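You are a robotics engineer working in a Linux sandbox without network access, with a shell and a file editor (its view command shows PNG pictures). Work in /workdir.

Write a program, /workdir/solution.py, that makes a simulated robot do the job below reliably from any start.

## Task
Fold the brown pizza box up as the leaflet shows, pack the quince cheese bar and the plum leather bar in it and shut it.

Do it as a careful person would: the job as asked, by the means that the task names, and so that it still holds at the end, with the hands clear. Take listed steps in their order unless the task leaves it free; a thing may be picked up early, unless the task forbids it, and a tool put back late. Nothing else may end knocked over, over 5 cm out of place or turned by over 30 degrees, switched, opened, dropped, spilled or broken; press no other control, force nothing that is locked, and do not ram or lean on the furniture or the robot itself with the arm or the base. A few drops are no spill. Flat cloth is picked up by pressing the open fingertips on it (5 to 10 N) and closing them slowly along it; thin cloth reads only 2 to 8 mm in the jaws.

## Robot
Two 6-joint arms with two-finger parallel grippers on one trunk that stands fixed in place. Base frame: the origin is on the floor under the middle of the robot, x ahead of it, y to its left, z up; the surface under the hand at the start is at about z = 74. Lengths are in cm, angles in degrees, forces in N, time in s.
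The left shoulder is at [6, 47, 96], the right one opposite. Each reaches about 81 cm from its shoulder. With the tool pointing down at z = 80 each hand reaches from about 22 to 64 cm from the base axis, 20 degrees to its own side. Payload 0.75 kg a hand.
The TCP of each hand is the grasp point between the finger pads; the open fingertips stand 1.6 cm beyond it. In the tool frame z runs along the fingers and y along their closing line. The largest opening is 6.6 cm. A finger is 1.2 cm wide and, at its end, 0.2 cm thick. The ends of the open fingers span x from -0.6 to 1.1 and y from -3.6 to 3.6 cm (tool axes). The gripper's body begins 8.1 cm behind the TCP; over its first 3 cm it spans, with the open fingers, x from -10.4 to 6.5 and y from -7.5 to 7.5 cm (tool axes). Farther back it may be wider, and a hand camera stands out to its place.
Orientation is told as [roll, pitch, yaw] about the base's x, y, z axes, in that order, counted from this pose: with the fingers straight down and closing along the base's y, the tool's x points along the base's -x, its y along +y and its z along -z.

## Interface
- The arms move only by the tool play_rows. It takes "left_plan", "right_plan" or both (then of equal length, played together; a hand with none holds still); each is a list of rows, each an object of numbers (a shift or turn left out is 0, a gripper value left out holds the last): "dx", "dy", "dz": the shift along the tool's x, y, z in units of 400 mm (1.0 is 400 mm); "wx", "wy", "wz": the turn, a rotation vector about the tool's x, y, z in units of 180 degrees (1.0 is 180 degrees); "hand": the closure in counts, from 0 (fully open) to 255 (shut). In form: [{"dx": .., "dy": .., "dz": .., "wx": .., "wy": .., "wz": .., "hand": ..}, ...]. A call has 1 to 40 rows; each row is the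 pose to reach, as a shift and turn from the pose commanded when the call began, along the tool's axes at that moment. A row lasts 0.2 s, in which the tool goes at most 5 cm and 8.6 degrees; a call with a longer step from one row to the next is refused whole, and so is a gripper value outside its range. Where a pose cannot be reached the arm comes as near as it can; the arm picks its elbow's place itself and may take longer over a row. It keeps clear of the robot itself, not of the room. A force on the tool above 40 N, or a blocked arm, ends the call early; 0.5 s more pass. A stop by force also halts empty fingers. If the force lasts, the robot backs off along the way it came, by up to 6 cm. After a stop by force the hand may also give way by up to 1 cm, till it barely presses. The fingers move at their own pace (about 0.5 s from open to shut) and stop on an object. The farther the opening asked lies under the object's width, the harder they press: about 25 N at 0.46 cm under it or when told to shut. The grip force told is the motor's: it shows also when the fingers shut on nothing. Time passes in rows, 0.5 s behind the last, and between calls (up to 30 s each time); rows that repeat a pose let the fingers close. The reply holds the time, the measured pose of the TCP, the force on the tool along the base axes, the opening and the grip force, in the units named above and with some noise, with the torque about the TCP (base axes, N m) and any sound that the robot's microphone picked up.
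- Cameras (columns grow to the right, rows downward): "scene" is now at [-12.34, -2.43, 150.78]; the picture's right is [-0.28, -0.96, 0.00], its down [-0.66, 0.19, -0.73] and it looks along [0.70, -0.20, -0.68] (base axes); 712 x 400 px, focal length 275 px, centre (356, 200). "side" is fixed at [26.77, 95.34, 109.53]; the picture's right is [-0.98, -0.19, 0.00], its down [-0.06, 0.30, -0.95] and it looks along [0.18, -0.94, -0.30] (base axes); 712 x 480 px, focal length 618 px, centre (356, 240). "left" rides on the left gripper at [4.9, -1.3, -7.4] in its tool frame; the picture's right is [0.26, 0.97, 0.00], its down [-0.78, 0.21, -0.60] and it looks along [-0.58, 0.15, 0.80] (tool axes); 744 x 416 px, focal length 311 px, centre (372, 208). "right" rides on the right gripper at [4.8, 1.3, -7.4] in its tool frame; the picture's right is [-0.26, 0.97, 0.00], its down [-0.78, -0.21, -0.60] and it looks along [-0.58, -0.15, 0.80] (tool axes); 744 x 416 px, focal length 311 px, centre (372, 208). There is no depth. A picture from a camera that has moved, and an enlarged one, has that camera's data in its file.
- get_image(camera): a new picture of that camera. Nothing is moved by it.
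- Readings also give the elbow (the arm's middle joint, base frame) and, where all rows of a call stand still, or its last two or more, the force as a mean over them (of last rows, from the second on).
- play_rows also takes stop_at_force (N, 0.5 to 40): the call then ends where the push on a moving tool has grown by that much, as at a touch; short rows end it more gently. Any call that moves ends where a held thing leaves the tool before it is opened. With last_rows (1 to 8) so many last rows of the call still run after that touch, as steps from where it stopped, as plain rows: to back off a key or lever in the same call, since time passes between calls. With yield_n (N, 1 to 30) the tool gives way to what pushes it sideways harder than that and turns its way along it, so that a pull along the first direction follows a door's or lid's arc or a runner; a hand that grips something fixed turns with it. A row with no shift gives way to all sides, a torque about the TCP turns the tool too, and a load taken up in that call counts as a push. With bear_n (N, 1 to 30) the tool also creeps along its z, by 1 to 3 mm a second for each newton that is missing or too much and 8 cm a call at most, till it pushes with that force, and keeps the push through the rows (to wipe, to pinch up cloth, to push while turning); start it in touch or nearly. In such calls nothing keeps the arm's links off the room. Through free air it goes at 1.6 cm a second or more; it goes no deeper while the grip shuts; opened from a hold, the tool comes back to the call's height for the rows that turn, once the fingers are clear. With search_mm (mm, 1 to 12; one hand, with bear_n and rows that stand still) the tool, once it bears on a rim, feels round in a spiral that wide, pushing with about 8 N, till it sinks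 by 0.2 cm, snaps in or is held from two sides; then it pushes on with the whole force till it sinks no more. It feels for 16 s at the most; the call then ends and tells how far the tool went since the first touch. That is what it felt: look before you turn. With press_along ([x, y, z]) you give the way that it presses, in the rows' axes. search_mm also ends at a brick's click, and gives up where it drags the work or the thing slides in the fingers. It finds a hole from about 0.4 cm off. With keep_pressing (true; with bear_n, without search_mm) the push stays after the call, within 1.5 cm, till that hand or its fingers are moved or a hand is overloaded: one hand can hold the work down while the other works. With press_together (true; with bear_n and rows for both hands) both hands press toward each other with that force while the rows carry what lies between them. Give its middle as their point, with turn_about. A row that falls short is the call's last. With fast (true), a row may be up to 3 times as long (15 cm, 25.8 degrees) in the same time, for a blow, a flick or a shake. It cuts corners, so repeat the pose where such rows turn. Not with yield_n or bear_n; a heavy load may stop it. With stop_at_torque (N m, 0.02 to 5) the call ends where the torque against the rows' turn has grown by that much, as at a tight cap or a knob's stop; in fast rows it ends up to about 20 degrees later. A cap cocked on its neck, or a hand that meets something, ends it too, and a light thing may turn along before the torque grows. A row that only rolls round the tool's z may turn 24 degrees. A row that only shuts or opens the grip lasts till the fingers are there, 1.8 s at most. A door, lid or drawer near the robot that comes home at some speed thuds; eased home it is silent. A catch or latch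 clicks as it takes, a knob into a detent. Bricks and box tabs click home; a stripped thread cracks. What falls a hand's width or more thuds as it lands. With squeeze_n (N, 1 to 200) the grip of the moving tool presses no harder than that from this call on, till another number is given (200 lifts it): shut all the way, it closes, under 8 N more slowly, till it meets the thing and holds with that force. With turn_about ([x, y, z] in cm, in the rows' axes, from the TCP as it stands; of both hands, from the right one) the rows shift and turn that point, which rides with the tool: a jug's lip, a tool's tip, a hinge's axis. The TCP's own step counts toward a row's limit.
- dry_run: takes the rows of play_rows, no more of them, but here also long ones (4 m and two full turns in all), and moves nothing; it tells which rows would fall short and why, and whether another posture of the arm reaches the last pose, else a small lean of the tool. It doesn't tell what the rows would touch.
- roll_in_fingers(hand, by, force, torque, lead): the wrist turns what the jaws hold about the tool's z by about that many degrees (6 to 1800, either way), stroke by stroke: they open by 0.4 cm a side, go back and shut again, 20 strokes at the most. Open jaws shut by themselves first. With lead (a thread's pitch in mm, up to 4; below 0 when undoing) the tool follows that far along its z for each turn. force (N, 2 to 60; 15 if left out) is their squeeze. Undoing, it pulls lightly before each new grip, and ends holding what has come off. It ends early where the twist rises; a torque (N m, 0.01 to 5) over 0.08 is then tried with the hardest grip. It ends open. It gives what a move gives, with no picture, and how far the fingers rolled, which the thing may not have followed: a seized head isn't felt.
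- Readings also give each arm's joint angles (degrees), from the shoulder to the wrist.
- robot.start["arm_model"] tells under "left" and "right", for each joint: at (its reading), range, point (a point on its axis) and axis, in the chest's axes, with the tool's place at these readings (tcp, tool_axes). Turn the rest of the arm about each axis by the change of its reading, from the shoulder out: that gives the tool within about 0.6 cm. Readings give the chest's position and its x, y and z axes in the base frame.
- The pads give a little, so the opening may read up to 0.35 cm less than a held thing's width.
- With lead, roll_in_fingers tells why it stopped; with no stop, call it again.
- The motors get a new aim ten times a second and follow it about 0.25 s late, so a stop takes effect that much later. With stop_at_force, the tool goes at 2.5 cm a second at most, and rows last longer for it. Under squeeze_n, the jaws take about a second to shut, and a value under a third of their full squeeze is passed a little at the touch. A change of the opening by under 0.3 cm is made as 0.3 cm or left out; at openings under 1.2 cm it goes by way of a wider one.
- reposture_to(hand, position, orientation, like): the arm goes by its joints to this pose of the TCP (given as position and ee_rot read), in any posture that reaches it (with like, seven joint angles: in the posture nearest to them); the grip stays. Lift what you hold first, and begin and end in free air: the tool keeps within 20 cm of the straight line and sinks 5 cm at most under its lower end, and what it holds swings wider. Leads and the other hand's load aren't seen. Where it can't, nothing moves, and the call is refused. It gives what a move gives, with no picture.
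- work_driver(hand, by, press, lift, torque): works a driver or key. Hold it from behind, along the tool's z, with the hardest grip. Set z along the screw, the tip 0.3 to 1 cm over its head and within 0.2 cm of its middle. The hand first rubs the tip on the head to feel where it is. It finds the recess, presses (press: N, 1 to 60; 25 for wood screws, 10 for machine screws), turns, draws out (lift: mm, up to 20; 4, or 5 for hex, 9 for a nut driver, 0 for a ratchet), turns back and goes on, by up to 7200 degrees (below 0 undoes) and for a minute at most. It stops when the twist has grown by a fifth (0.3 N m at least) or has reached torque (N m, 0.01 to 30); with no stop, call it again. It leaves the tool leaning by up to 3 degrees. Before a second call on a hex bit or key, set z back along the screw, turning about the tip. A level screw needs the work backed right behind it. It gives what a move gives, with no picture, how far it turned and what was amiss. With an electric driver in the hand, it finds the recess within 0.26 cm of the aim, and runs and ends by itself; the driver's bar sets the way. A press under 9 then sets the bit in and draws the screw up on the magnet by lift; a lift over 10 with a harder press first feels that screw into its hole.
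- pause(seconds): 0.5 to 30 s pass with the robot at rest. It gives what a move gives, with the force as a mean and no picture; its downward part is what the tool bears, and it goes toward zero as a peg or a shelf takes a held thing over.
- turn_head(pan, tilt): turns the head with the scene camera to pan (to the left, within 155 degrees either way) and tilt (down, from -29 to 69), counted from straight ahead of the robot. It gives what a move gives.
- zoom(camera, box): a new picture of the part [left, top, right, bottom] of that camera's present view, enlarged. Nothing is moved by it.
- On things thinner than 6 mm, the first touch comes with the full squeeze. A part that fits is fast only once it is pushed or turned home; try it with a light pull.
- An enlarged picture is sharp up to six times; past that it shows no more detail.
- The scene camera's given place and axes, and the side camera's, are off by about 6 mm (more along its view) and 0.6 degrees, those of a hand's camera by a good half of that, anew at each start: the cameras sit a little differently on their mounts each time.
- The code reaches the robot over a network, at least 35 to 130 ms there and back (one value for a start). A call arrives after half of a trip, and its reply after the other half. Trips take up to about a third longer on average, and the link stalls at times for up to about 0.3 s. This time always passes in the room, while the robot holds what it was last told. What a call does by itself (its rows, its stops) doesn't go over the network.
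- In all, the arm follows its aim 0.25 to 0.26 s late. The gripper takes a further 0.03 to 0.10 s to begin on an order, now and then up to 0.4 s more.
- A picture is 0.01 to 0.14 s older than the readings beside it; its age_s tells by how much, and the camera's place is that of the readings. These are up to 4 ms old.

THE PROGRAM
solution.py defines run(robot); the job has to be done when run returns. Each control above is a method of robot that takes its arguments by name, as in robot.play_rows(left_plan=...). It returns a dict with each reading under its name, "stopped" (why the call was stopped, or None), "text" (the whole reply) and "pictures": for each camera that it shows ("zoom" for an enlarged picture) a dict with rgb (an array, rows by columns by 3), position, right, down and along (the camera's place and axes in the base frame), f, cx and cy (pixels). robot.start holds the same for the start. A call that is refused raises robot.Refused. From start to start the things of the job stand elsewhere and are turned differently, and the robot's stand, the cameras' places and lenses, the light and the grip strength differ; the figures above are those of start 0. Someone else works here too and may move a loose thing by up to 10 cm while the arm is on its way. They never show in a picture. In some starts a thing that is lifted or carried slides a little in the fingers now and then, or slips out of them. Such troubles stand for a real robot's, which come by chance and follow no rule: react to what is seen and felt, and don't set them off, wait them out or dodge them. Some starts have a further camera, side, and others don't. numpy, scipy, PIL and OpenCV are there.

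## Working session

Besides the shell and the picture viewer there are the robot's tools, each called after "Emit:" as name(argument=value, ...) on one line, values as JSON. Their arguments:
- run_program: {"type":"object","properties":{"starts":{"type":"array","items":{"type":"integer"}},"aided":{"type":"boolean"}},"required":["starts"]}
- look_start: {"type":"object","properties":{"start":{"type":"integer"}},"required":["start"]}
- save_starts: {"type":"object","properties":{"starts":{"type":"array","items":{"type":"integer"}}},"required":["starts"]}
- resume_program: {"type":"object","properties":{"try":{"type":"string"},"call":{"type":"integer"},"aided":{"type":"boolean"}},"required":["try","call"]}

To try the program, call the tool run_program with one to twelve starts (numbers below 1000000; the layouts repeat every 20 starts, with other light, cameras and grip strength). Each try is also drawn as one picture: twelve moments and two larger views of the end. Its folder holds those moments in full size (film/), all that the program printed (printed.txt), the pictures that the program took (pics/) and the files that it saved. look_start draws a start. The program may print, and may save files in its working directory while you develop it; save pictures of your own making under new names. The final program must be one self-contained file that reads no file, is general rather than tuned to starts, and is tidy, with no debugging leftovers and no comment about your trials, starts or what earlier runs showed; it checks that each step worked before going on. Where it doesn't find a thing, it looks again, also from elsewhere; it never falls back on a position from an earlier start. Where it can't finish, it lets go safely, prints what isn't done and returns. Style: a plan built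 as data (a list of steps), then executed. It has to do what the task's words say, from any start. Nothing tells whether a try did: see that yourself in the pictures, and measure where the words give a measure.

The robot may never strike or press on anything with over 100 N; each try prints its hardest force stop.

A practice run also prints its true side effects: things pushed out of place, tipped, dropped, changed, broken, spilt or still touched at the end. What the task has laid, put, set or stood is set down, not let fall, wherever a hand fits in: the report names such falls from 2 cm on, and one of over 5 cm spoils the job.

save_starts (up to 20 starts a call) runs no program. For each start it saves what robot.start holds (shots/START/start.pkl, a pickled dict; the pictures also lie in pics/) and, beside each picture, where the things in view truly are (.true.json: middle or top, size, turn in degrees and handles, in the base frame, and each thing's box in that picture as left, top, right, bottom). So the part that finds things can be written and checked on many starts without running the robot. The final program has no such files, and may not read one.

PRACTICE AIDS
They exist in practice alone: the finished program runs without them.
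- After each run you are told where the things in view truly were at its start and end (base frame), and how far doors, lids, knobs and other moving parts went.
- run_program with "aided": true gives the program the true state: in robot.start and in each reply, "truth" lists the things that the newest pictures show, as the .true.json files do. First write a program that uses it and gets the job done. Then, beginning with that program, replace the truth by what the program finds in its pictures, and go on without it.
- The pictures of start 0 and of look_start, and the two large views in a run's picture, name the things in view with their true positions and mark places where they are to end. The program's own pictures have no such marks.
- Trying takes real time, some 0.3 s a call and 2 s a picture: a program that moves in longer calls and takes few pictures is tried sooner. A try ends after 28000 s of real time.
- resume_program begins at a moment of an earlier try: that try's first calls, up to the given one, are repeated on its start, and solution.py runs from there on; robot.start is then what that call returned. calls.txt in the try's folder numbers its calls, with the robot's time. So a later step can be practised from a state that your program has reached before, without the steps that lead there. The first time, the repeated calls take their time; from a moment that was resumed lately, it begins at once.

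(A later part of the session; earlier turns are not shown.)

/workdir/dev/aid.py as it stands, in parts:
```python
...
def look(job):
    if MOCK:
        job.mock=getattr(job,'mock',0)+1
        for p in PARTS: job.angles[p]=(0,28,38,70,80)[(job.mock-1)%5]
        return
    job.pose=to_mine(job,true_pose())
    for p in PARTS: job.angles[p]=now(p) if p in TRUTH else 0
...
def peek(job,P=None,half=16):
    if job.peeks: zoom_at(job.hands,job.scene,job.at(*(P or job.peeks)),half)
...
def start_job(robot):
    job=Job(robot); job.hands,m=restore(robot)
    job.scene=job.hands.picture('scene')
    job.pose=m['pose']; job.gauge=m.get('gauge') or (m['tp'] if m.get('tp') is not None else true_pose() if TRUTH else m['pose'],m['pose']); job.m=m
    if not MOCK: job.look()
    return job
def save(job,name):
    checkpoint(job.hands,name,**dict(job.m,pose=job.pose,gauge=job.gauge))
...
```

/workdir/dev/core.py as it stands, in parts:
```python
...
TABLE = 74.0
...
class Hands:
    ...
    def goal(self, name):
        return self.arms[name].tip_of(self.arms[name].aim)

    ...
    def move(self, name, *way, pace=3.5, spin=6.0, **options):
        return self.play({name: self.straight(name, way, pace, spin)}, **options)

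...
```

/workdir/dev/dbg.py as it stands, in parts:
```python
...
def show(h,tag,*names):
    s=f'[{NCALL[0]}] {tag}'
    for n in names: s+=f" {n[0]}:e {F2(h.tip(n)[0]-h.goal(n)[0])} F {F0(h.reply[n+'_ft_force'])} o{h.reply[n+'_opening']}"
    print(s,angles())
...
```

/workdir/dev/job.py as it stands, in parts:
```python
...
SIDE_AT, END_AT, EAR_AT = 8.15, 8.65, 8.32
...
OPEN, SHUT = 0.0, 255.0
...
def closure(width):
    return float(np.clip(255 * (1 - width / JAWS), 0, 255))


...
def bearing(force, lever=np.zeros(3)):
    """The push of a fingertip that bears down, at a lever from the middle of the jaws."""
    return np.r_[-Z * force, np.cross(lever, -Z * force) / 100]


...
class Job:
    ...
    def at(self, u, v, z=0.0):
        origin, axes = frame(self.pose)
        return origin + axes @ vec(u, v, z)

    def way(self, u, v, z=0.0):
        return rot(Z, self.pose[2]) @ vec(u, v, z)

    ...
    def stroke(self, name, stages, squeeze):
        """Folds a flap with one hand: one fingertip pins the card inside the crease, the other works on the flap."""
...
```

```bash
cd /workdir; cat dev/job.py
```

```text
# ---------------------------------------------------------------- moves on the card
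WALL, TOP, INNER, EAR_WIDE = 5.82, 0.67, 5.56, 5.3
SIDE_AT, END_AT, EAR_AT = 8.15, 8.65, 8.32
JAWS = 2 * HALF_OPEN
TAPER = 0.088
GUARD = 18.7
BODY = np.array([(-10.8, 0, -12.6), (6.1, 0, -9.6), (1.1, 7.5, -9.7), (1.1, -7.5, -9.7), (-3.4, 7.5, -12.6), (-3.4, -7.5, -12.6)])
OPEN, SHUT = 0.0, 255.0
PARK = {"left": (vec(30, 38, 96), lean(-20, 0)), "right": (vec(30, -38, 96), lean(20, 0))}


def closure(width):
    return float(np.clip(255 * (1 - width / JAWS), 0, 255))


def tool(along, closing):
    """Tool axes from the way the fingers point and the line on which they close."""
    z = unit(along)
    y = unit(closing - z * (closing @ z))
    return np.stack([np.cross(y, z), y, z], 1)


def stroke_shape(length, start, goal, anchor, steepest):
    """Rows of (tilt, width, angle) for jaws that fold a flap while one fingertip stays inside its crease."""
    def corner(angle):
        return vec(-length * cosd(angle) - 0.15 * sind(angle) - anchor, length * sind(angle) - 0.15 * cosd(angle) - 0.15)

    height, tilt, rows = max(corner(start)[1], 0.0), 0.0, []
    for angle in np.arange(start, goal + 1.9, 2.0):
        edge = corner(angle)
        if angle - tilt < 45:
            tilt = max(0.0, np.degrees(np.arctan2(edge[1], -edge[0]) - np.arcsin(height / np.linalg.norm(edge))))
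            if tilt > steepest:
                break
        else:
            tilt = min(tilt + 1.2, steepest - 10) if tilt < steepest - 10 else tilt
        out, up = vec(-cosd(tilt), sind(tilt)), vec(sind(tilt), cosd(tilt))
        normal = vec(-sind(angle), -cosd(angle))
        by_edge = edge @ out - TAPER * (edge @ up)
        by_tip = (0.15 - vec(anchor, 0.15) @ normal) / max(out @ normal, 1e-3)
        rows.append((tilt, by_edge if angle - tilt < 85 else by_tip, angle))
    return np.array(rows)


def bearing(force, lever=np.zeros(3)):
    """The push of a fingertip that bears down, at a lever from the middle of the jaws."""
    return np.r_[-Z * force, np.cross(lever, -Z * force) / 100]


def stroke_stages(crease, inward, slant, length, start, goal, anchor, steepest=52, force=8.0, first=-2.3):
    axis, upright = np.cross(Z, inward), tool(rot(inward, slant) @ -Z, inward)
    pin = crease + inward * anchor + Z * (CARD + 0.5 * abs(sind(slant)))
    shape = stroke_shape(length, start, goal, anchor, steepest)

    def pose(tilt, width, grip, up=0.0):
        lever = rot(axis, tilt) @ inward * width / 2
        return pin - lever + Z * up, rot(axis, tilt) @ upright, grip, bearing(0 if up else force, lever)

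    first, bite = first if start < 5 else 0.0, closure(shape[0, 1] - 0.6)
    fold = [pose(t, shape[0, 1], bite) for t in np.arange(first, 0, 0.5)]
    fold += [pose(t, w, closure(w - 0.6 * min(1, (goal - a) / 30))) for t, w, a in shape]
    leave = [pose(shape[-1, 0], w, closure(w)) for w in np.linspace(shape[-1, 1], JAWS, 6)[1:]]
    leave += [pose(shape[-1, 0], JAWS, OPEN, 0.6), pose(shape[-1, 0] - 10, JAWS, OPEN, 7.0)]
    return ([pose(first, JAWS, OPEN, 0.7)], [pose(first, JAWS, OPEN, 0.3), pose(first, JAWS, OPEN, 0.05), pose(first, JAWS, OPEN)],
            [pose(first, shape[0, 1], bite)] * 4, fold + fold[-1:] * 2, leave)


def prise_stages(crease, inward, slant, tilt, goal=58):
    """Jaws take an ear by its edges, the inner fingertip in the slit beside it, and turn it up with its side."""
    axis, upright, low = np.cross(Z, inward), tool(rot(inward, slant) @ -Z, inward), Z * 0.5 * abs(sind(slant))
    bite = closure(EAR_WIDE - 0.7)

    def landing(high, grip, force=0.0):
        return crease - inward * 2.85 + low + Z * high, rot(axis, tilt) @ upright, grip, bearing(force)

    def turned(angle, grip, force, up=0.0):
        swing = rot(axis, angle)
        middle = crease + Z * CARD / 2 + swing @ (low - inward * (3.5 if grip == OPEN else 2.95) + Z * (up - CARD / 2))
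        return middle, swing @ upright, grip, bearing(force, swing @ inward * min(2.6, angle / 4))

    return ([landing(1.0, OPEN)], [landing(0.4, OPEN), landing(0.15, OPEN), landing(0.15, OPEN, 7)], [landing(0.15, bite, 7)] * 6,
            [turned(a, bite, 8) for a in np.r_[0, 1, 2:goal + 1:2.0, goal]],
            [turned(a, bite, 4) for a in np.arange(goal, 23, -4.0)] + [turned(24, OPEN, 0)] * 3
            + [turned(24, OPEN, 0, up) for up in (0.3, 0.6, 1.0, 2.0, 4.0)])


def edge_of(inward, angle):
    """Where a wall's top edge is, seen from the table under its crease."""
    return Z * CARD / 2 * (1 + abs(cosd(angle))) + WALL * (Z * sind(angle) - inward * cosd(angle))


def topple_stages(crease, inward, start, goal=136, force=6.0):
    """Upright fingertips bear on the top edge of a standing wall and take it over."""
    axes = tool(-Z, np.cross(Z, inward))

    def pose(angle, down, up=0.0):
        forward = np.interp(angle, (70, 100, 130), (0.4, 0.25, 0))
        return crease + edge_of(inward, angle) + Z * up, axes, OPEN, bearing(down) + np.r_[inward * forward * down, 0, 0, 0]

    return [pose(start, 0, 1.0)], [pose(start, 0, 0.2), pose(start, force)] + [pose(a, force) for a in np.r_[start:goal:4.0, goal]]


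def corner_stages(corner, along, inward, start, goal, back=70, reach=3.1):
    """Upright jaws fold a flap at the end of a standing wall: one finger pushes it round, the other backs the wall from outside."""
    def pose(angle, up=0.0):
        normal = -along * sind(angle) - inward * cosd(angle)
        backer = along * reach - inward * CARD / 2
        pusher = (inward * sind(angle) - along * cosd(angle)) * reach + normal * CARD / 2
        middle = corner + (backer + pusher) / 2 + unit(normal - inward) * 0.9 + Z * up
        return middle, tool(-Z, pusher - backer), closure(np.linalg.norm(pusher - backer))

    def wide(up):
        return pose(back, up)[:2] + (OPEN,)

    return ([pose(start, 4.0)], [pose(start)] + [pose(a) for a in np.r_[start:goal:7.0, goal, goal, goal]],
            [pose(a) for a in np.arange(goal, back, -12.0)] + [wide(0), wide(4.0)])


def twist_stages(crease, axis, flat, grip_at, start, goal, back):
    down = -axis * np.sign(axis[2])

    def pose(angle, grip, up=0.0):
        out = rot(axis, angle) @ flat
        return crease + out * grip_at - down * up, tool(down, np.cross(axis, out)), grip

    ajar = closure(2.5)
    return ([pose(start, OPEN, 5)], [pose(start, OPEN)] + [pose(start, SHUT)] * 4,
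            [pose(a, SHUT) for a in np.arange(start, goal + 1, 5)] + [pose(goal, SHUT)],
            [pose(a, SHUT) for a in np.arange(goal, back - 1, -7)] + [pose(back, ajar)] * 3 + [pose(back, ajar, 5)])


class Job:
    def __init__(self, robot):
        self.hands = Hands(robot)
        self.pose, self.angles, self.bars = None, {}, {}

    def at(self, u, v, z=0.0):
        origin, axes = frame(self.pose)
        return origin + axes @ vec(u, v, z)

    def way(self, u, v, z=0.0):
        return rot(Z, self.pose[2]) @ vec(u, v, z)

    def ease(self, name, stages):
        """How far the arm stays from its joints' limits and from a straight wrist."""
        way = [pose for stage in stages for pose in stage]
        joints = [self.hands.arms[name].inverse(tip - axes @ TIP, axes) for tip, axes, *_ in way[::3] + way[-1:]]
        if any(q is None for q in joints) or np.abs(np.diff(joints, axis=0)).max(initial=0) > 120:
            return -99
        near = min((tip + BODY @ axes.T)[:, 0].min() for tip, axes, *_ in way)
        return min(10 * (near - GUARD), *(min(margin(q), q[4] + 0.01 * (180 - abs(q[5]))) for q in joints))

    def either(self, name, stages):
        """The stages with the hand one way round or the other, whichever is easier."""
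        turned = [[(tip, axes @ rot(Z, 180), *rest) for tip, axes, *rest in stage] for stage in stages]
        return max(stages, turned, key=lambda s: self.ease(name, s))

    def travel(self, clear=9.0, **goals):
        """Takes hands up, across and down to poses (tip, axes, closure)."""
        h, top = self.hands, TABLE + clear
        low = {name: h.straight(name, [(h.goal(name)[0] * (1, 1, 0) + Z * top, None, None)])
               for name in goals if h.goal(name)[0][2] < top - 0.5}
        if low:
            h.play(low)
        for name in goals:
            if h.arms[name].lost:
                h.reposture(name, *h.goal(name))
        if not h.swing(**{name: [(tip + Z * max(0, top - tip[2]), axes, grip)] for name, (tip, axes, grip, *_) in goals.items()}):
            raise Failed("a hand was held up on its way")
        h.play({name: h.straight(name, [goal], pace=2.5) for name, goal in goals.items()})

    def sight(self, name):
        """Finds the box anew in a hand's picture, as that hand has it."""
        view = self.hands.picture(name)
        x, _, count = fit_outline(view, self.pose, self.angles, [0.02, 0.02, 0.1, 0.15, 0.15, 0.05], (0.6, 0.6, 1.0), (25, 12, 6, 4))
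        self.pose = self.pose + x[6:9]
        return x, count

    def park(self, *names):
        self.travel(**{name: PARK[name] + (OPEN,) for name in names})

    # ------------------------------------------------------------ holding and shifting the blank
    def pad(self, name, u, v, tilt=30):
        """The pose of open fingers that rest on the flat card."""
        side = self.hands.arms[name].side
        return self.at(u, v, CARD + 0.5 * sind(tilt)), lean(self.pose[2] + 90 * side, tilt)

    def hold(self, force=8.0, **pads):
        h = self.hands
        self.travel(**{name: (tip + Z * 1.2, axes, OPEN) for name, (tip, axes) in pads.items()})
        h.settle(*pads, within=0.15, rounds=2)
        h.play({name: h.straight(name, [(tip, axes, OPEN), (tip, axes, OPEN, bearing(force))], pace=0.5) for name, (tip, axes) in pads.items()})

    def lift(self, *names, by=3.0):
        h = self.hands
        h.play({name: h.straight(name, [(h.tip(name)[0] + Z * up, None, None) for up in (0.3, by)]) for name in names})

    def drag(self, target):
        h, force = self.hands, 6.0
        spots = {"left": (0, 18), "right": (0, -12)}
        pads = {name: self.pad(name, *spot) for name, spot in spots.items()}
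        self.hold(force, **pads)
        start = self.pose
        n = int(max(np.linalg.norm((target - start)[:2]), abs(target[2] - start[2]) / 3) / 0.7) + 1
        ways = {name: [] for name in spots}
        for t in np.arange(1, n + 1) / n:
            self.pose = start + (target - start) * t
            for name, spot in spots.items():
                tip, axes = self.pad(name, *spot)
                slide = unit(tip - (ways[name][-1] if ways[name] else pads[name])[0])
                ways[name].append((tip, axes, OPEN, bearing(force) + np.r_[slide * force * 0.5, 0, 0, 0]))
        h.play({name: h.straight(name, way + way[-1:]) for name, way in ways.items()})
        show(h, "dragged", "left", "right")
        self.lift(*spots)

    # ------------------------------------------------------------ folding
    def stroke(self, name, stages, squeeze):
        """Folds a flap with one hand: one fingertip pins the card inside the crease, the other works on the flap."""
        h = self.hands
        above, press, bite, fold, leave = self.either(name, stages)
        self.travel(**{name: above[0]})
        h.settle(name)
        h.move(name, *press, pace=0.3)
        h.move(name, *bite, squeeze_n=squeeze)
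        show(h, "bite", name)
        h.move(name, *fold, spin=3)
        show(h, "fold", name)
        self.peek()
        h.move(name, *leave)
        show(h, "off")

    def prise(self, name, sign, v, slant):
        h = self.hands
        for tilt in (-2.5, -3.5, -1.5):
            above, press, bite, fold, leave = self.either(name, prise_stages(self.at(sign * SIDE_AT, v), self.way(-sign, 0), slant, tilt))
            self.travel(**{name: above[0]})
            h.settle(name)
            h.move(name, *press, pace=0.3)
            h.move(name, *bite, squeeze_n=20)
            show(h, "bite", name)
            if abs(h.reply[name + "_opening"] - EAR_WIDE + 0.13) < 0.2 or MOCK:
                h.move(name, *fold, spin=3)
                show(h, "fold", name)
                h.move(name, *leave)
                show(h, "off")
                return
            h.move(name, press[1], press[1], above[0])

    def crush(self, name, sign, v, start, goal):
        """Takes a side so far over that it springs back to upright."""
        h, inward = self.hands, self.way(-sign, 0)
        above, fold = self.either(name, topple_stages(self.at(sign * SIDE_AT, v), inward, start))
        self.travel(**{name: above[0]})
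        h.settle(name)
        h.move(name, *fold, pace=0.6)
        show(h, "toppled", name)
        low = edge_of(inward, goal)[2] + TABLE
        for force in np.arange(9, 34, 3.0):
            tip = h.tip(name)[0]
            if tip[2] < low + 0.05 or np.linalg.norm(h.reply[name + "_ft_force"]) > 31:
                break
            h.move(name, (tip + inward * 0.2 - Z * min(0.3, tip[2] - low), None, OPEN, bearing(force)))
            show(h, f"{force} z{h.tip(name)[0][2] - low:.2f}", name)
        h.call("pause", seconds=5)
        tip = h.tip(name)[0]
        reached = 180 - np.degrees(np.arcsin(np.clip((tip[2] - TABLE - CARD) / WALL, 0, 1)))
        back = [tip + edge_of(inward, a) - edge_of(inward, reached) for a in np.r_[reached:96:-6.0, 96]]
        h.move(name, *[(p, None, OPEN, bearing(2)) for p in back], *[(back[-1] + Z * up, None, OPEN) for up in (0.4, 3)])
        show(h, f"off {reached:.0f}")

    def fold_ear(self, name, sign, end, start, goal):
        h = self.hands
        corner = self.at(sign * (SIDE_AT - 0.1), end * EAR_AT, 4.2)
        above, fold, leave = self.either(name, corner_stages(corner, self.way(0, -end), self.way(-sign, 0), start, goal))
        self.travel(**{name: above[0]})
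        h.settle(name, within=0.15)
        for part in np.array_split(np.arange(len(fold)), 2):
            h.move(name, *[fold[i] for i in part], pace=1.5, squeeze_n=25)
            show(h, "ear", name)
        h.move(name, *leave, pace=2)
        show(h, "off")

    def fold_side(self, name, sign, v, slant):
        part = "right side" if sign > 0 else "left side"
        for k in range(3):
            self.look()
            start = self.angles[part]
            if start > 76 or start < 5:
                return
            reach = WALL * cosd(start) + 0.15 * sind(start) - TAPER * WALL * sind(start)
            anchor = min(JAWS - reach - (0.42 if start < 5 else 0.65), 5.2)
            self.stroke(name, stroke_stages(self.at(sign * SIDE_AT, v), self.way(-sign, 0), slant, WALL, start,
                                            152 if anchor > 3 else 140, anchor, 43 if anchor > 3 else 52), 12 if start < 45 else 25)

    def twist(self, name, stages):
        """Pinches a standing flap from above and turns it about its crease."""
        h = self.hands
        above, pinch, fold, leave = self.either(name, stages)
        self.travel(**{name: above[0]})
        h.move(name, *pinch, pace=2, squeeze_n=25)
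        show(h, "pinch", name)
        h.move(name, *fold)
        show(h, "top", "left", "right")
        h.move(name, *leave, spin=7.5)
        show(h, "off")

    def ear_stages(self, sign, end):
        up = self.way(sign * cosd(86), 0, sind(86))
        crease = self.at(sign * SIDE_AT, end * EAR_AT, 0.15) + up * 3.4
        return twist_stages(crease, up * sign * end, self.way(0, end), 3.5, 0, 160, 95)

    def roll_way(self, start):
        """Jaws that roll the front wall over: one fingertip pushes the inner wall round, the other backs the front wall."""
        upright = tool(-Z, self.way(0, 1))

        def pose(tip, tilt, width, grip=None):
            axes = rot(self.way(1, 0), tilt) @ upright
            return self.at(0, tip[0] - END_AT, tip[1] + CARD / 2) - axes[:, 1] * width / 2, axes, closure(width) if grip is None else grip

        def heading(angle):
            return vec(-cosd(angle), sind(angle))

        shapes = np.array([(0, 0, start, 4.3), (20, 8, 27, 4.0), (50, 9, 30, 4.0), (85, 8, 28, 4.0), (93, 22, 38, 4.1), (83, 36, 50, 4.2),
                           (73, 45, 58, 4.3), (76, 55, 66, 4.4), (84, 68, 76, 4.5), (90, 88, 90, 4.5)])
        way = [pose(vec(-13.5, 0.5), 48, 0), pose(vec(-11.2, 0.5), 48, 0)]
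        for t in np.arange(0.125, len(shapes) - 0.99, 0.125):
            wall, top, inner, along = (np.interp(t, np.arange(len(shapes)), column) for column in shapes.T)
            slope = wall + top + inner
            tip = WALL * heading(wall) + TOP * heading(wall + top) + along * heading(slope) + CARD / 2 * heading(slope - 90)
            tilt = min(np.interp(t, (2, 4), (48, 36)), 0.6 * (270 - slope))
            span = (tip @ heading(wall + 90) + CARD / 2 + np.interp(t, (4, 6, 7), (1.5, 0.4, 0))) / max(heading(180 - tilt) @ heading(wall + 90), 0.1)
            way.append(pose(tip, tilt, min(span, JAWS * np.clip((t - 1) / 2, 0, 1))))
        return way

    def roll_front(self):
        h, name = self.hands, "right"
        way, = self.either(name, [self.roll_way(self.angles["inner wall"])])
        self.travel(**{name: way[0]})
        h.settle(name, within=0.15)
        for k, part in enumerate(np.array_split(np.arange(1, len(way)), 12)):
            h.move(name, *[way[i] for i in part], pace=1.2, spin=3, squeeze_n=200)
            show(h, f"roll {part[-1]}", "right")
            if k > 5:
                self.peek()
            if k == 7:
                self.lift("left")
                self.park("left")
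        h.move(name, *[way[-1][:2] + (SHUT,)] * 4)
        show(h, "shut", name)
        h.move(name, *[way[-1][:2] + (closure(3),)] * 4)
        show(h, "open", name)

    # ------------------------------------------------------------ the bars
    def carry(self, source, target, floor, clear):
        """Takes a bar by its long sides from one place (x, y, yaw) and sets it down at another."""
        h, name = self.hands, "right"

        def stages(tilt, turned):
            def pose(place, high, grip):
                return vec(place[0], place[1], TABLE + high), lean(place[2], tilt), grip

            a = source + (0, 0, 180 * (abs(wrap(source[2] - 30)) > 90))
            b = target + (0, 0, 180 * turned)
            low = 0.35 + 0.5 * sind(tilt)
            return ([pose(a, 3.5, OPEN)], [pose(a, low, OPEN)] + [pose(a, low, SHUT)] * 6, [pose(a, clear, SHUT)],
                    [pose(b, clear, SHUT)], [pose(b, floor + low - 0.15, SHUT)] + [pose(b, floor + low - 0.15, closure(6.0))] * 3,
                    [pose(b, clear + 2, closure(6.0))])

        choices = [self.either(name, stages(tilt, turned)) for tilt in (0, 12, 24, 36) for turned in (0, 1)]
        above, take, up, over, put, leave = max(choices, key=lambda s: min(self.ease(name, s), 15))
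        self.travel(**{name: above[0]})
        h.settle(name, within=0.15)
        h.move(name, *take, pace=1.2, squeeze_n=6)
        show(h, "take", name)
        h.move(name, *up, pace=1.5)
        h.move(name, *over, pace=2.5)
        h.move(name, *put, pace=1.0)
        show(h, "put", name)
        h.move(name, *leave, pace=2)
```

```bash
cd /workdir; cat dev/aid.py; cat dev/y1.py; cat dev/mk.sh; cat dev/mock.py; cat dev/dbg.py; cat dev/x1.py
```

```text
def to_mine(job,p):
    "true planar pose (x,y,yaw) -> calibrated frame"
    a,b=job.gauge
    return vec(*(b[:2]+rot(Z,b[2]-a[2])[:2,:2]@(vec(*p[:2])-a[:2])),p[2]+b[2]-a[2])
PARTS=[f'{s} {p}' for s in('left','right') for p in('side','front ear','back ear','lid wing')]+['front wall','wall top','inner wall','back wall','lid','lid flap']
def look(job):
    if MOCK:
        job.mock=getattr(job,'mock',0)+1
        for p in PARTS: job.angles[p]=(0,28,38,70,80)[(job.mock-1)%5]
        return
    job.pose=to_mine(job,true_pose())
    for p in PARTS: job.angles[p]=now(p) if p in TRUTH else 0
Job.look=look
def peek(job,P=None,half=16):
    if job.peeks: zoom_at(job.hands,job.scene,job.at(*(P or job.peeks)),half)
Job.peek=peek; Job.peeks=None
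def start_job(robot):
    job=Job(robot); job.hands,m=restore(robot)
    job.scene=job.hands.picture('scene')
    job.pose=m['pose']; job.gauge=m.get('gauge') or (m['tp'] if m.get('tp') is not None else true_pose() if TRUTH else m['pose'],m['pose']); job.m=m
    if not MOCK: job.look()
    return job
def save(job,name):
    checkpoint(job.hands,name,**dict(job.m,pose=job.pose,gauge=job.gauge))
def bar(job,name):
    if MOCK: return {'q':vec(37.3,-24,26),'p':vec(63.2,-18.3,-9)}[name[0]]
    t=TRUTH[name]; return to_mine(job,(*t['centre'][:2],t['yaw']+90))
def run(robot):
    job=start_job(robot); h=job.hands; job.peeks=(0,-8,4)
    if MOCK: job.angles['inner wall']=14
    job.roll_front()
    save(job,'front')
#!/bin/sh
# mk.sh exp [state.pkl]
cd /workdir
cat dev/core.py dev/job.py dev/dbg.py dev/aid.py > solution.py
if [ -n "$2" ]; then echo "STATE='$(base64 -w0 $2)'" >> solution.py; fi
cat dev/$1.py >> solution.py
python3 -m py_compile solution.py
python3 dev/mock.py
"""Runs solution.py against a kinematic stand-in, to catch reach errors and typos."""
import sys,os,pickle,numpy as np,io,contextlib
G={}; exec(compile(open('/workdir/solution.py').read(),'solution.py','exec'),G)
from scipy.spatial.transform import Rotation as Ro
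os.chdir('/workdir/tmp')
class Mock:
    class Refused(Exception): pass
    def __init__(s):
        s.start=pickle.load(open('/workdir/shots/0/start.pkl','rb')); s.r=dict(s.start,text='',stopped=None); s.arms={n:G['Arm'](n) for n in('left','right')}; s.cmd={}
        for n in s.arms: s.cmd[n]=(np.array(s.r[n+'_position']),Ro.from_euler('xyz',s.r[n+'_ee_rot'],degrees=True).as_matrix()@G['DOWN'])
        if 'STATE' in G:
            st=pickle.loads(G['base64'].b64decode(G['STATE']))
            for n in s.arms: s.cmd[n]=st['arms'][n]['sent']; s.r[n+'_joint angles']=list(np.insert(st['arms'][n]['aim'],2,0)); s.put(n)
            s.start=dict(s.r)
    def put(s,n):
        a=s.arms[n]; q=a.inverse(*s.cmd[n],np.delete(s.r[n+'_joint angles'],2))
        if G['margin'](q)<0: print('MOCK: command out of reach',n,s.cmd[n][0]); return
        q=q+G['DROOP']*a.load(q); p,R=a.forward(q)
        s.r[n+'_position']=list(p); s.r[n+'_ee_rot']=list(Ro.from_matrix(R@G['DOWN'].T).as_euler('xyz',degrees=True)); s.r[n+'_joint angles']=list(np.insert(q,2,0))
    def play_rows(s,**k):
        for n in s.arms:
            if n+'_plan' in k:
                p0,R0=s.cmd[n]; pp,RR=p0,R0; assert len(k[n+'_plan'])<=40
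                for r in k[n+'_plan']:
                    p=p0+R0@np.array([r.get(a,0) for a in('dx','dy','dz')])*40; R=R0@Ro.from_rotvec(np.array([r.get(a,0) for a in('wx','wy','wz')])*np.pi).as_matrix()
                    d,w=np.linalg.norm(p-pp),np.degrees(Ro.from_matrix(RR.T@R).magnitude())
                    if d>5 or w>8.6: print('MOCK: row too long',n,d,w,p)
                    pp,RR=p,R; s.cmd[n]=(p,R); s.put(n)
                    if 'hand' in r: s.r[n+'_opening']=round(6.6*(1-r['hand']/255),2)
                    b=p+np.array([(a,b,-9.6) for a,b in((-10.4,0),(6.5,0),(0,7.5),(0,-7.5))])@R.T
                    if b[:,2].min()<74.5 or b[:,0].min()<18.7: print('MOCK: body low/near',n,p.round(1),b.min(0).round(1))
                    if abs(s.r[n+'_joint angles'][5])<8: print('MOCK: wrist straight',n,p.round(1))
        return dict(s.r)
    def reposture_to(s,hand,position,orientation,like):
        s.cmd[hand]=(np.array(position),Ro.from_euler('xyz',orientation,degrees=True).as_matrix()@G['DOWN']); s.r[hand+'_joint angles']=like; s.put(hand); return dict(s.r)
    def get_image(s,camera): return dict(s.r,pictures={camera:s.start['pictures'].get(camera,s.start['pictures']['scene'])})
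    def zoom(s,camera,box): return dict(s.r,pictures={'zoom':s.start['pictures'].get(camera,s.start['pictures']['scene'])})
    def pause(s,**k): return dict(s.r)
    turn_head=pause
G['MOCK']=True
buf=io.StringIO()
try:
    with contextlib.redirect_stdout(buf): G['run'](Mock())
    ok=True
except BaseException as e:
    import traceback; ok=False; tb=traceback.format_exc().split('\n')
L=buf.getvalue().split('\n'); M=[l for l in L if 'MOCK' in l]
print('\n'.join(M[:6]+([f'... {len(M)} in all'] if len(M)>6 else [])))
print('mock ok' if ok else '\n'.join(L[-3:]+[l[:200] for l in tb if '~~' not in l and '^^' not in l][3:]))
import pickle, base64, sys
np.set_printoptions(precision=2, suppress=True, linewidth=200)
F0=lambda a:','.join(f'{x:.0f}' for x in a)
F1=lambda a:','.join(f'{x:.1f}' for x in a)
F2=lambda a:','.join(f'{x:.2f}' for x in a)
TRUTH={}
NCALL=[0]
_call=Hands.call
def call(s,control,**k):
    r=_call(s,control,**k); NCALL[0]+=1
    if 'truth' in r: TRUTH.update({t['name'].replace('brown pizza box ',''):t for t in r['truth']})
    extra=[l for l in r['text'].split('\n') if l.strip() and not l.startswith(('stop','time_s','left_','right_','chest','head','left joints','right joints'))]
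    if control in('play_rows','pause','reposture_to') and (extra or r['stopped']): print(f'  [{NCALL[0]}] TEXT',str(r['stopped'])[:70 if 'left the' in str(r['stopped']) else 100],*[e[:200] for e in extra])
    return r
Hands.call=call
def angles():
    ab=lambda n:''.join(w[0] for w in n.split()).upper()
    b=TRUTH.get('brown pizza box')
    return '| '+' '.join(f"{ab(n)}={t['now']:.0f}" for n,t in sorted(TRUTH.items()) if abs(t.get('now',0))>2.5)+(f" @{F1(b['centre'])} {b['yaw']:.0f} t{b['tilt']}" if b else '')
def show(h,tag,*names):
    s=f'[{NCALL[0]}] {tag}'
    for n in names: s+=f" {n[0]}:e {F2(h.tip(n)[0]-h.goal(n)[0])} F {F0(h.reply[n+'_ft_force'])} o{h.reply[n+'_opening']}"
    print(s,angles())
def true_pose():
    M={'brown pizza box':(0,0),'back wall':(0,11.57),'front wall':(0,-11.57),'inner wall':(0,-18.02),'left back ear':(-11.05,11.26),'left front ear':(-11.05,-11.26),'right back ear':(11.05,11.26),'right front ear':(11.05,-11.26),'left side':(-11.06,0),'right side':(11.06,0),'lid':(0,22.63),'wall top':(0,-14.81),'left lid wing':(-9.95,22.98),'right lid wing':(9.95,22.98)}
    T=TRUTH; n=[k for k in M if k in T and T[k]['centre'][2]<74.25]
    a=np.array([complex(*M[k]) for k in n]); b=np.array([complex(*T[k]['centre'][:2]) for k in n])
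    if len(n)<3: return vec(*T['brown pizza box']['centre'][:2],T['brown pizza box']['yaw'])
    r=((b-b.mean())*(a-a.mean()).conj()).sum(); r/=abs(r); c=b.mean()-r*a.mean()
    return vec(c.real,c.imag,np.degrees(np.angle(r)))
def strip(o):
    if isinstance(o,dict): return {k:strip(v) for k,v in o.items() if k!='rgb'}
    return o
def checkpoint(h,name,**more):
    st=dict(arms={n:strip(vars(a)) for n,a in h.arms.items()},more=strip(more),n=NCALL[0])
    pickle.dump(st,open(f'state_{name}.pkl','wb')); print(f'== checkpoint {name} at call {NCALL[0]} t={h.reply["time_s"]}')
def restore(robot):
    st=pickle.loads(base64.b64decode(STATE)); h=Hands(robot); NCALL[0]=st['n']
    for n,a in h.arms.items(): vars(a).update({'drive':st['arms'][n]['aim'],'lost':True,**st['arms'][n]})
    if 'truth' in robot.start: TRUTH.update({t['name'].replace('brown pizza box ',''):t for t in robot.start['truth']})
    return h,st['more']
def zoom_at(h,view,P,half,camera='scene'):
    u,v=project(view,P); H,W=(400,712) if camera=='scene' else (480,712) if camera=='side' else (416,744)
    hw=min(W/2,half*view['f']/((np.array(P)-view['position'])@view['along'])); hh=hw*H/W
    u=np.clip(u,hw,W-hw); v=np.clip(v,hh,H-hh)
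    return h.call('zoom',camera=camera,box=[int(u-hw),int(v-hh),int(u+hw),int(v+hh)])['pictures']['zoom']
MOCK=False
def tracker(m):
    p0=m.get('tp') if m.get('tp') is not None else (true_pose() if TRUTH else None)
    def box():
        d=true_pose()-p0 if TRUTH else 0
        c,B=frame(m['pose']+d); return B,lambda u,v,z=0:c+B@vec(u,v,z)
    return box
def now(n): return TRUTH[n]['now'] if TRUTH else 0
def run(robot):
    h=Hands(robot); rng=np.random.default_rng(1)
    park={n:(vec(30,-42*a.side,98),lean(20*a.side,0)) for n,a in h.arms.items()}
    for n in park: h.reposture(n,*park[n])
    h.call('turn_head',pan=8,tilt=56)
    scene=h.picture('scene'); pose,score=search_blank(scene)
    view=zoom_at(h,scene,vec(pose[0],pose[1]+7,74),36)
    x,info,n=fit_outline(view,pose,[.6]*6,[3,3,5],(25,15,8,4,4)); pose=pose+x[6:]
    print('blank',pose,score,n,x,'true',true_pose())
    c,B=frame(pose); sights=[]; mounts={}
    for name,arm in h.arms.items():
        pics=[]; s=arm.side
        while len(pics)<9:
            P=c+vec(rng.uniform(-6,8),rng.uniform(-12,12)+(-4 if s>0 else 6),rng.uniform(5,11))
            R=lean(s*rng.uniform(30,100),rng.uniform(0,45),rng.uniform(-100,100))
            p=P-R@TIP; q=arm.inverse(p,R)
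            body=p+np.array([(a,b,-9) for a,b in((-10.4,0),(6.5,0),(0,7.5),(0,-7.5))])@R.T
            if margin(q)<15 or abs(q[4])<20 or body[:,0].min()<22 or body[:,0].max()>54 or body[:,2].min()<78: continue
            cam=p+R@vec(4.9,0,-7.4); d=R@vec(-.58,0,.8); g=B.T@(cam+d*(74-cam[2])/d[2]-c)
            if d[2]>-.7 or abs(g[0])>10 or not -15<g[1]<22: continue
            h.swing(**{name:[(P,R,0)]}); show(h,'cal',name); pic=h.picture(name); pics.append(pic)
            x,info,n=fit_outline(pic,pose,(2,2,2,5,5,5),[1e-3]*3,(60,60,40,40,25,15,8,5,4,4))
            cov=np.linalg.inv(info[:6,:6])+np.diag([.05]*3+[.1]*3)**2
            print('   ',n,F2(x[:6]),F2(np.sqrt(np.diag(cov))))
            if n>40: sights.append((name,h.motors(name),shifted(pic,x),np.linalg.cholesky(np.linalg.inv(cov)).T))
        tcp,R=h.read(name); given=placed(pic,R.T@(pic['position']-tcp),R.T@axes_of(pic))
        mounts[name]=(given,)+fit_mount(given,pics); print('mount',F2(mounts[name][1]))
        h.swing(**{name:[park[name]+(0,)]})
    pickle.dump((sights,mounts,pose,true_pose(),view),open('cal.pkl','wb'))
    pose,miss=fit_arms(h.arms,sights,mounts,pose)
    print('pose',pose,true_pose(),'rms',np.sqrt((miss**2).mean(0)))
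    for a in h.arms.values(): print(F1(a.offset),F2(a.flex))
    x,info,n=fit_outline(view,pose,[.8]*6,[1e-3]*3,(25,15,8,4,4)); print('scene',x,n)
    checkpoint(h,'cal',pose=pose,scene=scene,err=x[:6])
```

```bash
cd /workdir; ls runs/039_start0 runs/039_start0/pics runs/039_start0/film; cat runs/039_start0/printed.txt; ls start0/pics tmp | head -100
```

```text
runs/039_start0:
calls.txt
film
film.png
pics
printed.txt
solution.py
state_front.pkl

runs/039_start0/film:
00_425s.png
01_425s.png
02_454s.png
03_454s.png
04_454s.png
05_467s.png
06_467s.png
07_492s.png
08_492s.png
09_492s.png
10_511s.png
11_511s.png

runs/039_start0/pics:
293_scene.json
293_scene.png
308_zoom.json
308_zoom.png
311_zoom.json
311_zoom.png
317_zoom.json
317_zoom.png
319_zoom.json
319_zoom.png
321_zoom.json
321_zoom.png
323_zoom.json
323_zoom.png
[253] roll 7 r:e 0.09,-0.46,-0.24 F 1,-4,-7 o0.0 | FW=6 IW=33 LBE=81 LFE=80 LS=78 RBE=83 RFE=79 RS=78 WT=11 @38.7,0.1,74.1 -2 t0
[254] roll 13 r:e 0.15,-0.49,-0.25 F -2,-4,-8 o1.66 | FW=25 IW=36 LBE=81 LFE=80 LS=78 RBE=83 RFE=79 RS=78 WT=13 @38.7,0.1,74.1 -2 t0
[255] roll 19 r:e 0.24,-0.42,-0.18 F 0,-2,-7 o4.12 | FW=55 IW=30 LBE=81 LFE=80 LS=78 RBE=83 RFE=79 RS=77 WT=10 @38.7,0.1,74.1 -2 t0
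[256] roll 25 r:e 0.37,-0.26,0.02 F -8,-8,3 o5.1 | FW=84 IW=27 LBE=81 LFE=88 LS=77 RBE=83 RFE=88 RS=75 WT=8 @38.7,0.2,74.1 -2 t0
[257] roll 31 r:e 0.35,-0.15,0.33 F -8,-8,6 o6.34 | FW=92 IW=35 LBE=81 LFE=98 LS=77 RBE=83 RFE=97 RS=75 WT=12 @38.7,0.2,74.1 -2 t0
[258] roll 37 r:e 0.36,0.14,0.52 F -0,0,8 o6.4 | FW=93 IW=45 LBE=81 LFE=103 LS=77 RBE=83 RFE=101 RS=75 WT=15 @38.7,0.2,74.1 -2 t0
[259] roll 43 r:e 0.37,0.50,0.77 F 2,2,9 o6.41 | FW=91 IW=55 LBE=81 LFE=94 LS=76 RBE=83 RFE=97 RS=75 WT=14 @38.7,0.2,74.1 -2 t0
[261] roll 49 r:e 0.41,0.61,0.87 F 3,4,8 o5.67 | FW=86 IW=69 LBE=81 LFE=88 LS=77 RBE=83 RFE=88 RS=76 WT=12 @38.7,0.2,74.1 -2 t0
[267] roll 55 r:e 0.37,0.76,1.18 F -4,-5,10 o5.28 | FW=91 IW=81 LBE=81 LFE=97 LS=77 RBE=83 RFE=97 RS=77 WT=8 @38.7,0.1,74.1 -2 t0
[269] roll 61 r:e 0.82,0.97,2.39 F -8,-10,24 o4.73 | FW=92 IW=85 LBE=81 LFE=99 LS=78 RBE=83 RFE=99 RS=78 WT=7 @39.1,0.5,74.1 -2 t0
[271] roll 67 r:e 1.22,1.70,3.57 F -12,-13,30 o3.91 | FW=92 IW=92 LBE=81 LFE=98 LS=80 RBE=83 RFE=98 RS=80 WT=5 @39.6,1.1,74.1 -3 t0
[273] roll 73 r:e 1.23,2.35,4.23 F -11,-11,33 o3.41 | FW=91 IW=106 LBE=81 LFE=94 LS=81 RBE=83 RFE=94 RS=81 @39.6,1.1,74.1 -3 t0
[275] shut r:e 1.21,1.90,3.43 F -7,-6,27 o2.48 | FW=90 IW=118 LBE=81 LFE=90 LS=83 RBE=82 RFE=90 RS=83 WT=10 @39.6,1.2,74.2 -3 t0
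[276] open r:e 1.15,1.72,2.66 F 0,2,20 o3.16 | FW=90 IW=116 LBE=81 LFE=90 LS=84 RBE=82 RFE=90 RS=84 WT=21 @39.6,1.2,74.1 -3 t0
== checkpoint front at call 276 t=510.7
start0/pics:
000_left.json
000_left.png
000_right.json
000_right.png
000_scene.json
000_scene.png
000_side.json
000_side.png

tmp:
a.png
b.png
id.pkl
m_scene_0.png
m_scene_1.png
m_scene_2.png
state_ears.pkl
state_far.pkl
state_front.pkl
state_iw.pkl
state_near.pkl
state_p1.pkl
state_s1.pkl
state_side.pkl
state_sides.pkl
```

View /workdir/start0/pics/000_scene.png

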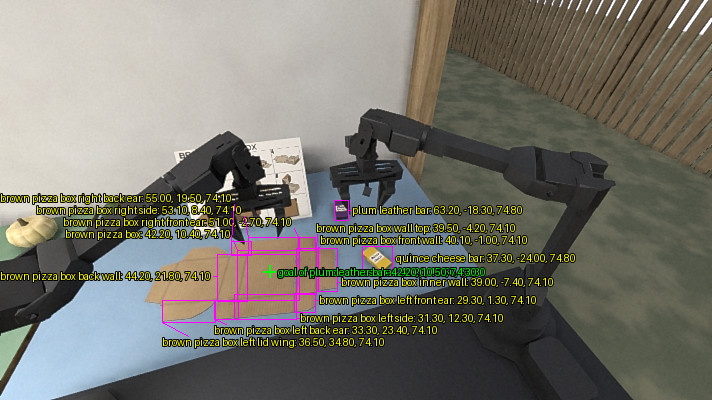

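```bash
cd /workdir; cat dev/mont.py; python3 dev/mont.py tmp/a.png 2 712 runs/039_start0/pics/3{08,11,17,19,21,23}_zoom.png
```

```text
import sys,glob
from PIL import Image, ImageDraw
# usage: mont.py out cols width files...
out,cols,w=sys.argv[1],int(sys.argv[2]),int(sys.argv[3])
fs=sys.argv[4:]
ims=[Image.open(f).convert('RGB') for f in fs]
ims=[i.resize((w,int(i.size[1]*w/i.size[0])),Image.LANCZOS) for i in ims]
h=max(i.size[1] for i in ims)
im=Image.new('RGB',(w*cols,h*((len(ims)+cols-1)//cols)))
for k,(i,f) in enumerate(zip(ims,fs)):
    ImageDraw.Draw(i).text((3,3),f.split('/')[-1][:-4],fill=(255,255,0))
    im.paste(i,((k%cols)*w,(k//cols)*h))
im.save(out)
```

View /workdir/tmp/a.png

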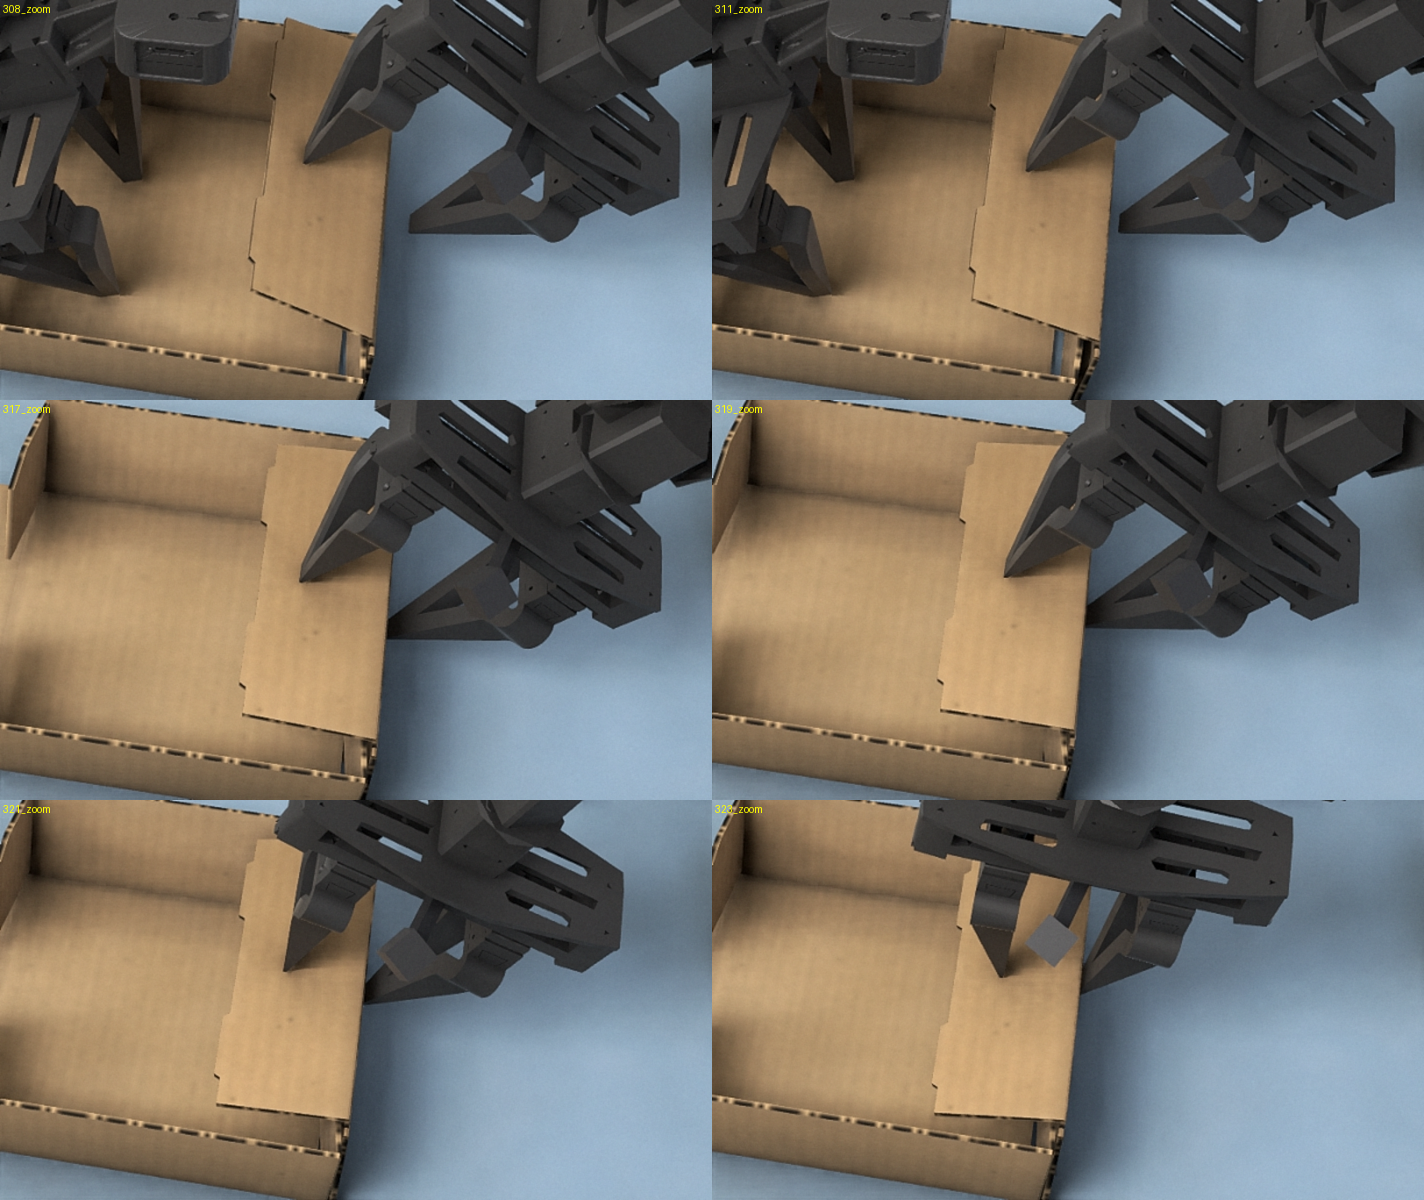

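```bash
cd /workdir
cat > dev/y1.py <<'EOF'
def run(robot):
    job=start_job(robot); h=job.hands; job.peeks=(0,-8,4); name='right'
    axes=h.goal(name)[1]
    for k in range(9):
        job.look()
        tip=h.tip(name)[0]
        w=max(0.9,h.reply['right_opening']-0.3) if k>2 else 3.2
        mid=job.at(0,-END_AT-0.15+w/2,0); mid[2]=max(TABLE+2.2,tip[2]-0.5)
        h.move(name,(mid,axes,closure(w),bearing(18)),(mid+job.way(0,0.4),axes,closure(w),bearing(18)),(mid-job.way(0,0.4),axes,closure(w),bearing(18)),(mid,axes,closure(w),bearing(18)),pace=0.5)
        show(h,f'k{k} z{h.tip(name)[0][2]-74:.1f}',name)
    job.peek()
    h.move(name,*[(mid,axes,SHUT,bearing(18))]*5); show(h,'shut',name)
    h.move(name,*[(mid-Z*0.5,axes,SHUT,bearing(22))]*3); show(h,'down',name)
    job.peek()
    tip=h.tip(name)[0]
    h.move(name,(tip,axes,SHUT),*[(tip,axes,closure(3))]*4); show(h,'open',name)
    h.move(name,(tip+Z*8,axes,closure(3))); show(h,'up',name)
    job.peek()
    save(job,'front')
EOF
sh dev/mk.sh y1 runs/039_start0/state_front.pkl; tail -5 runs/039_start0/calls.txt
```

```text
mock ok
272 504.9 s zoom
273 507.2 s play_rows
274 507.3 s zoom
275 509.3 s play_rows
276 510.7 s play_rows
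```

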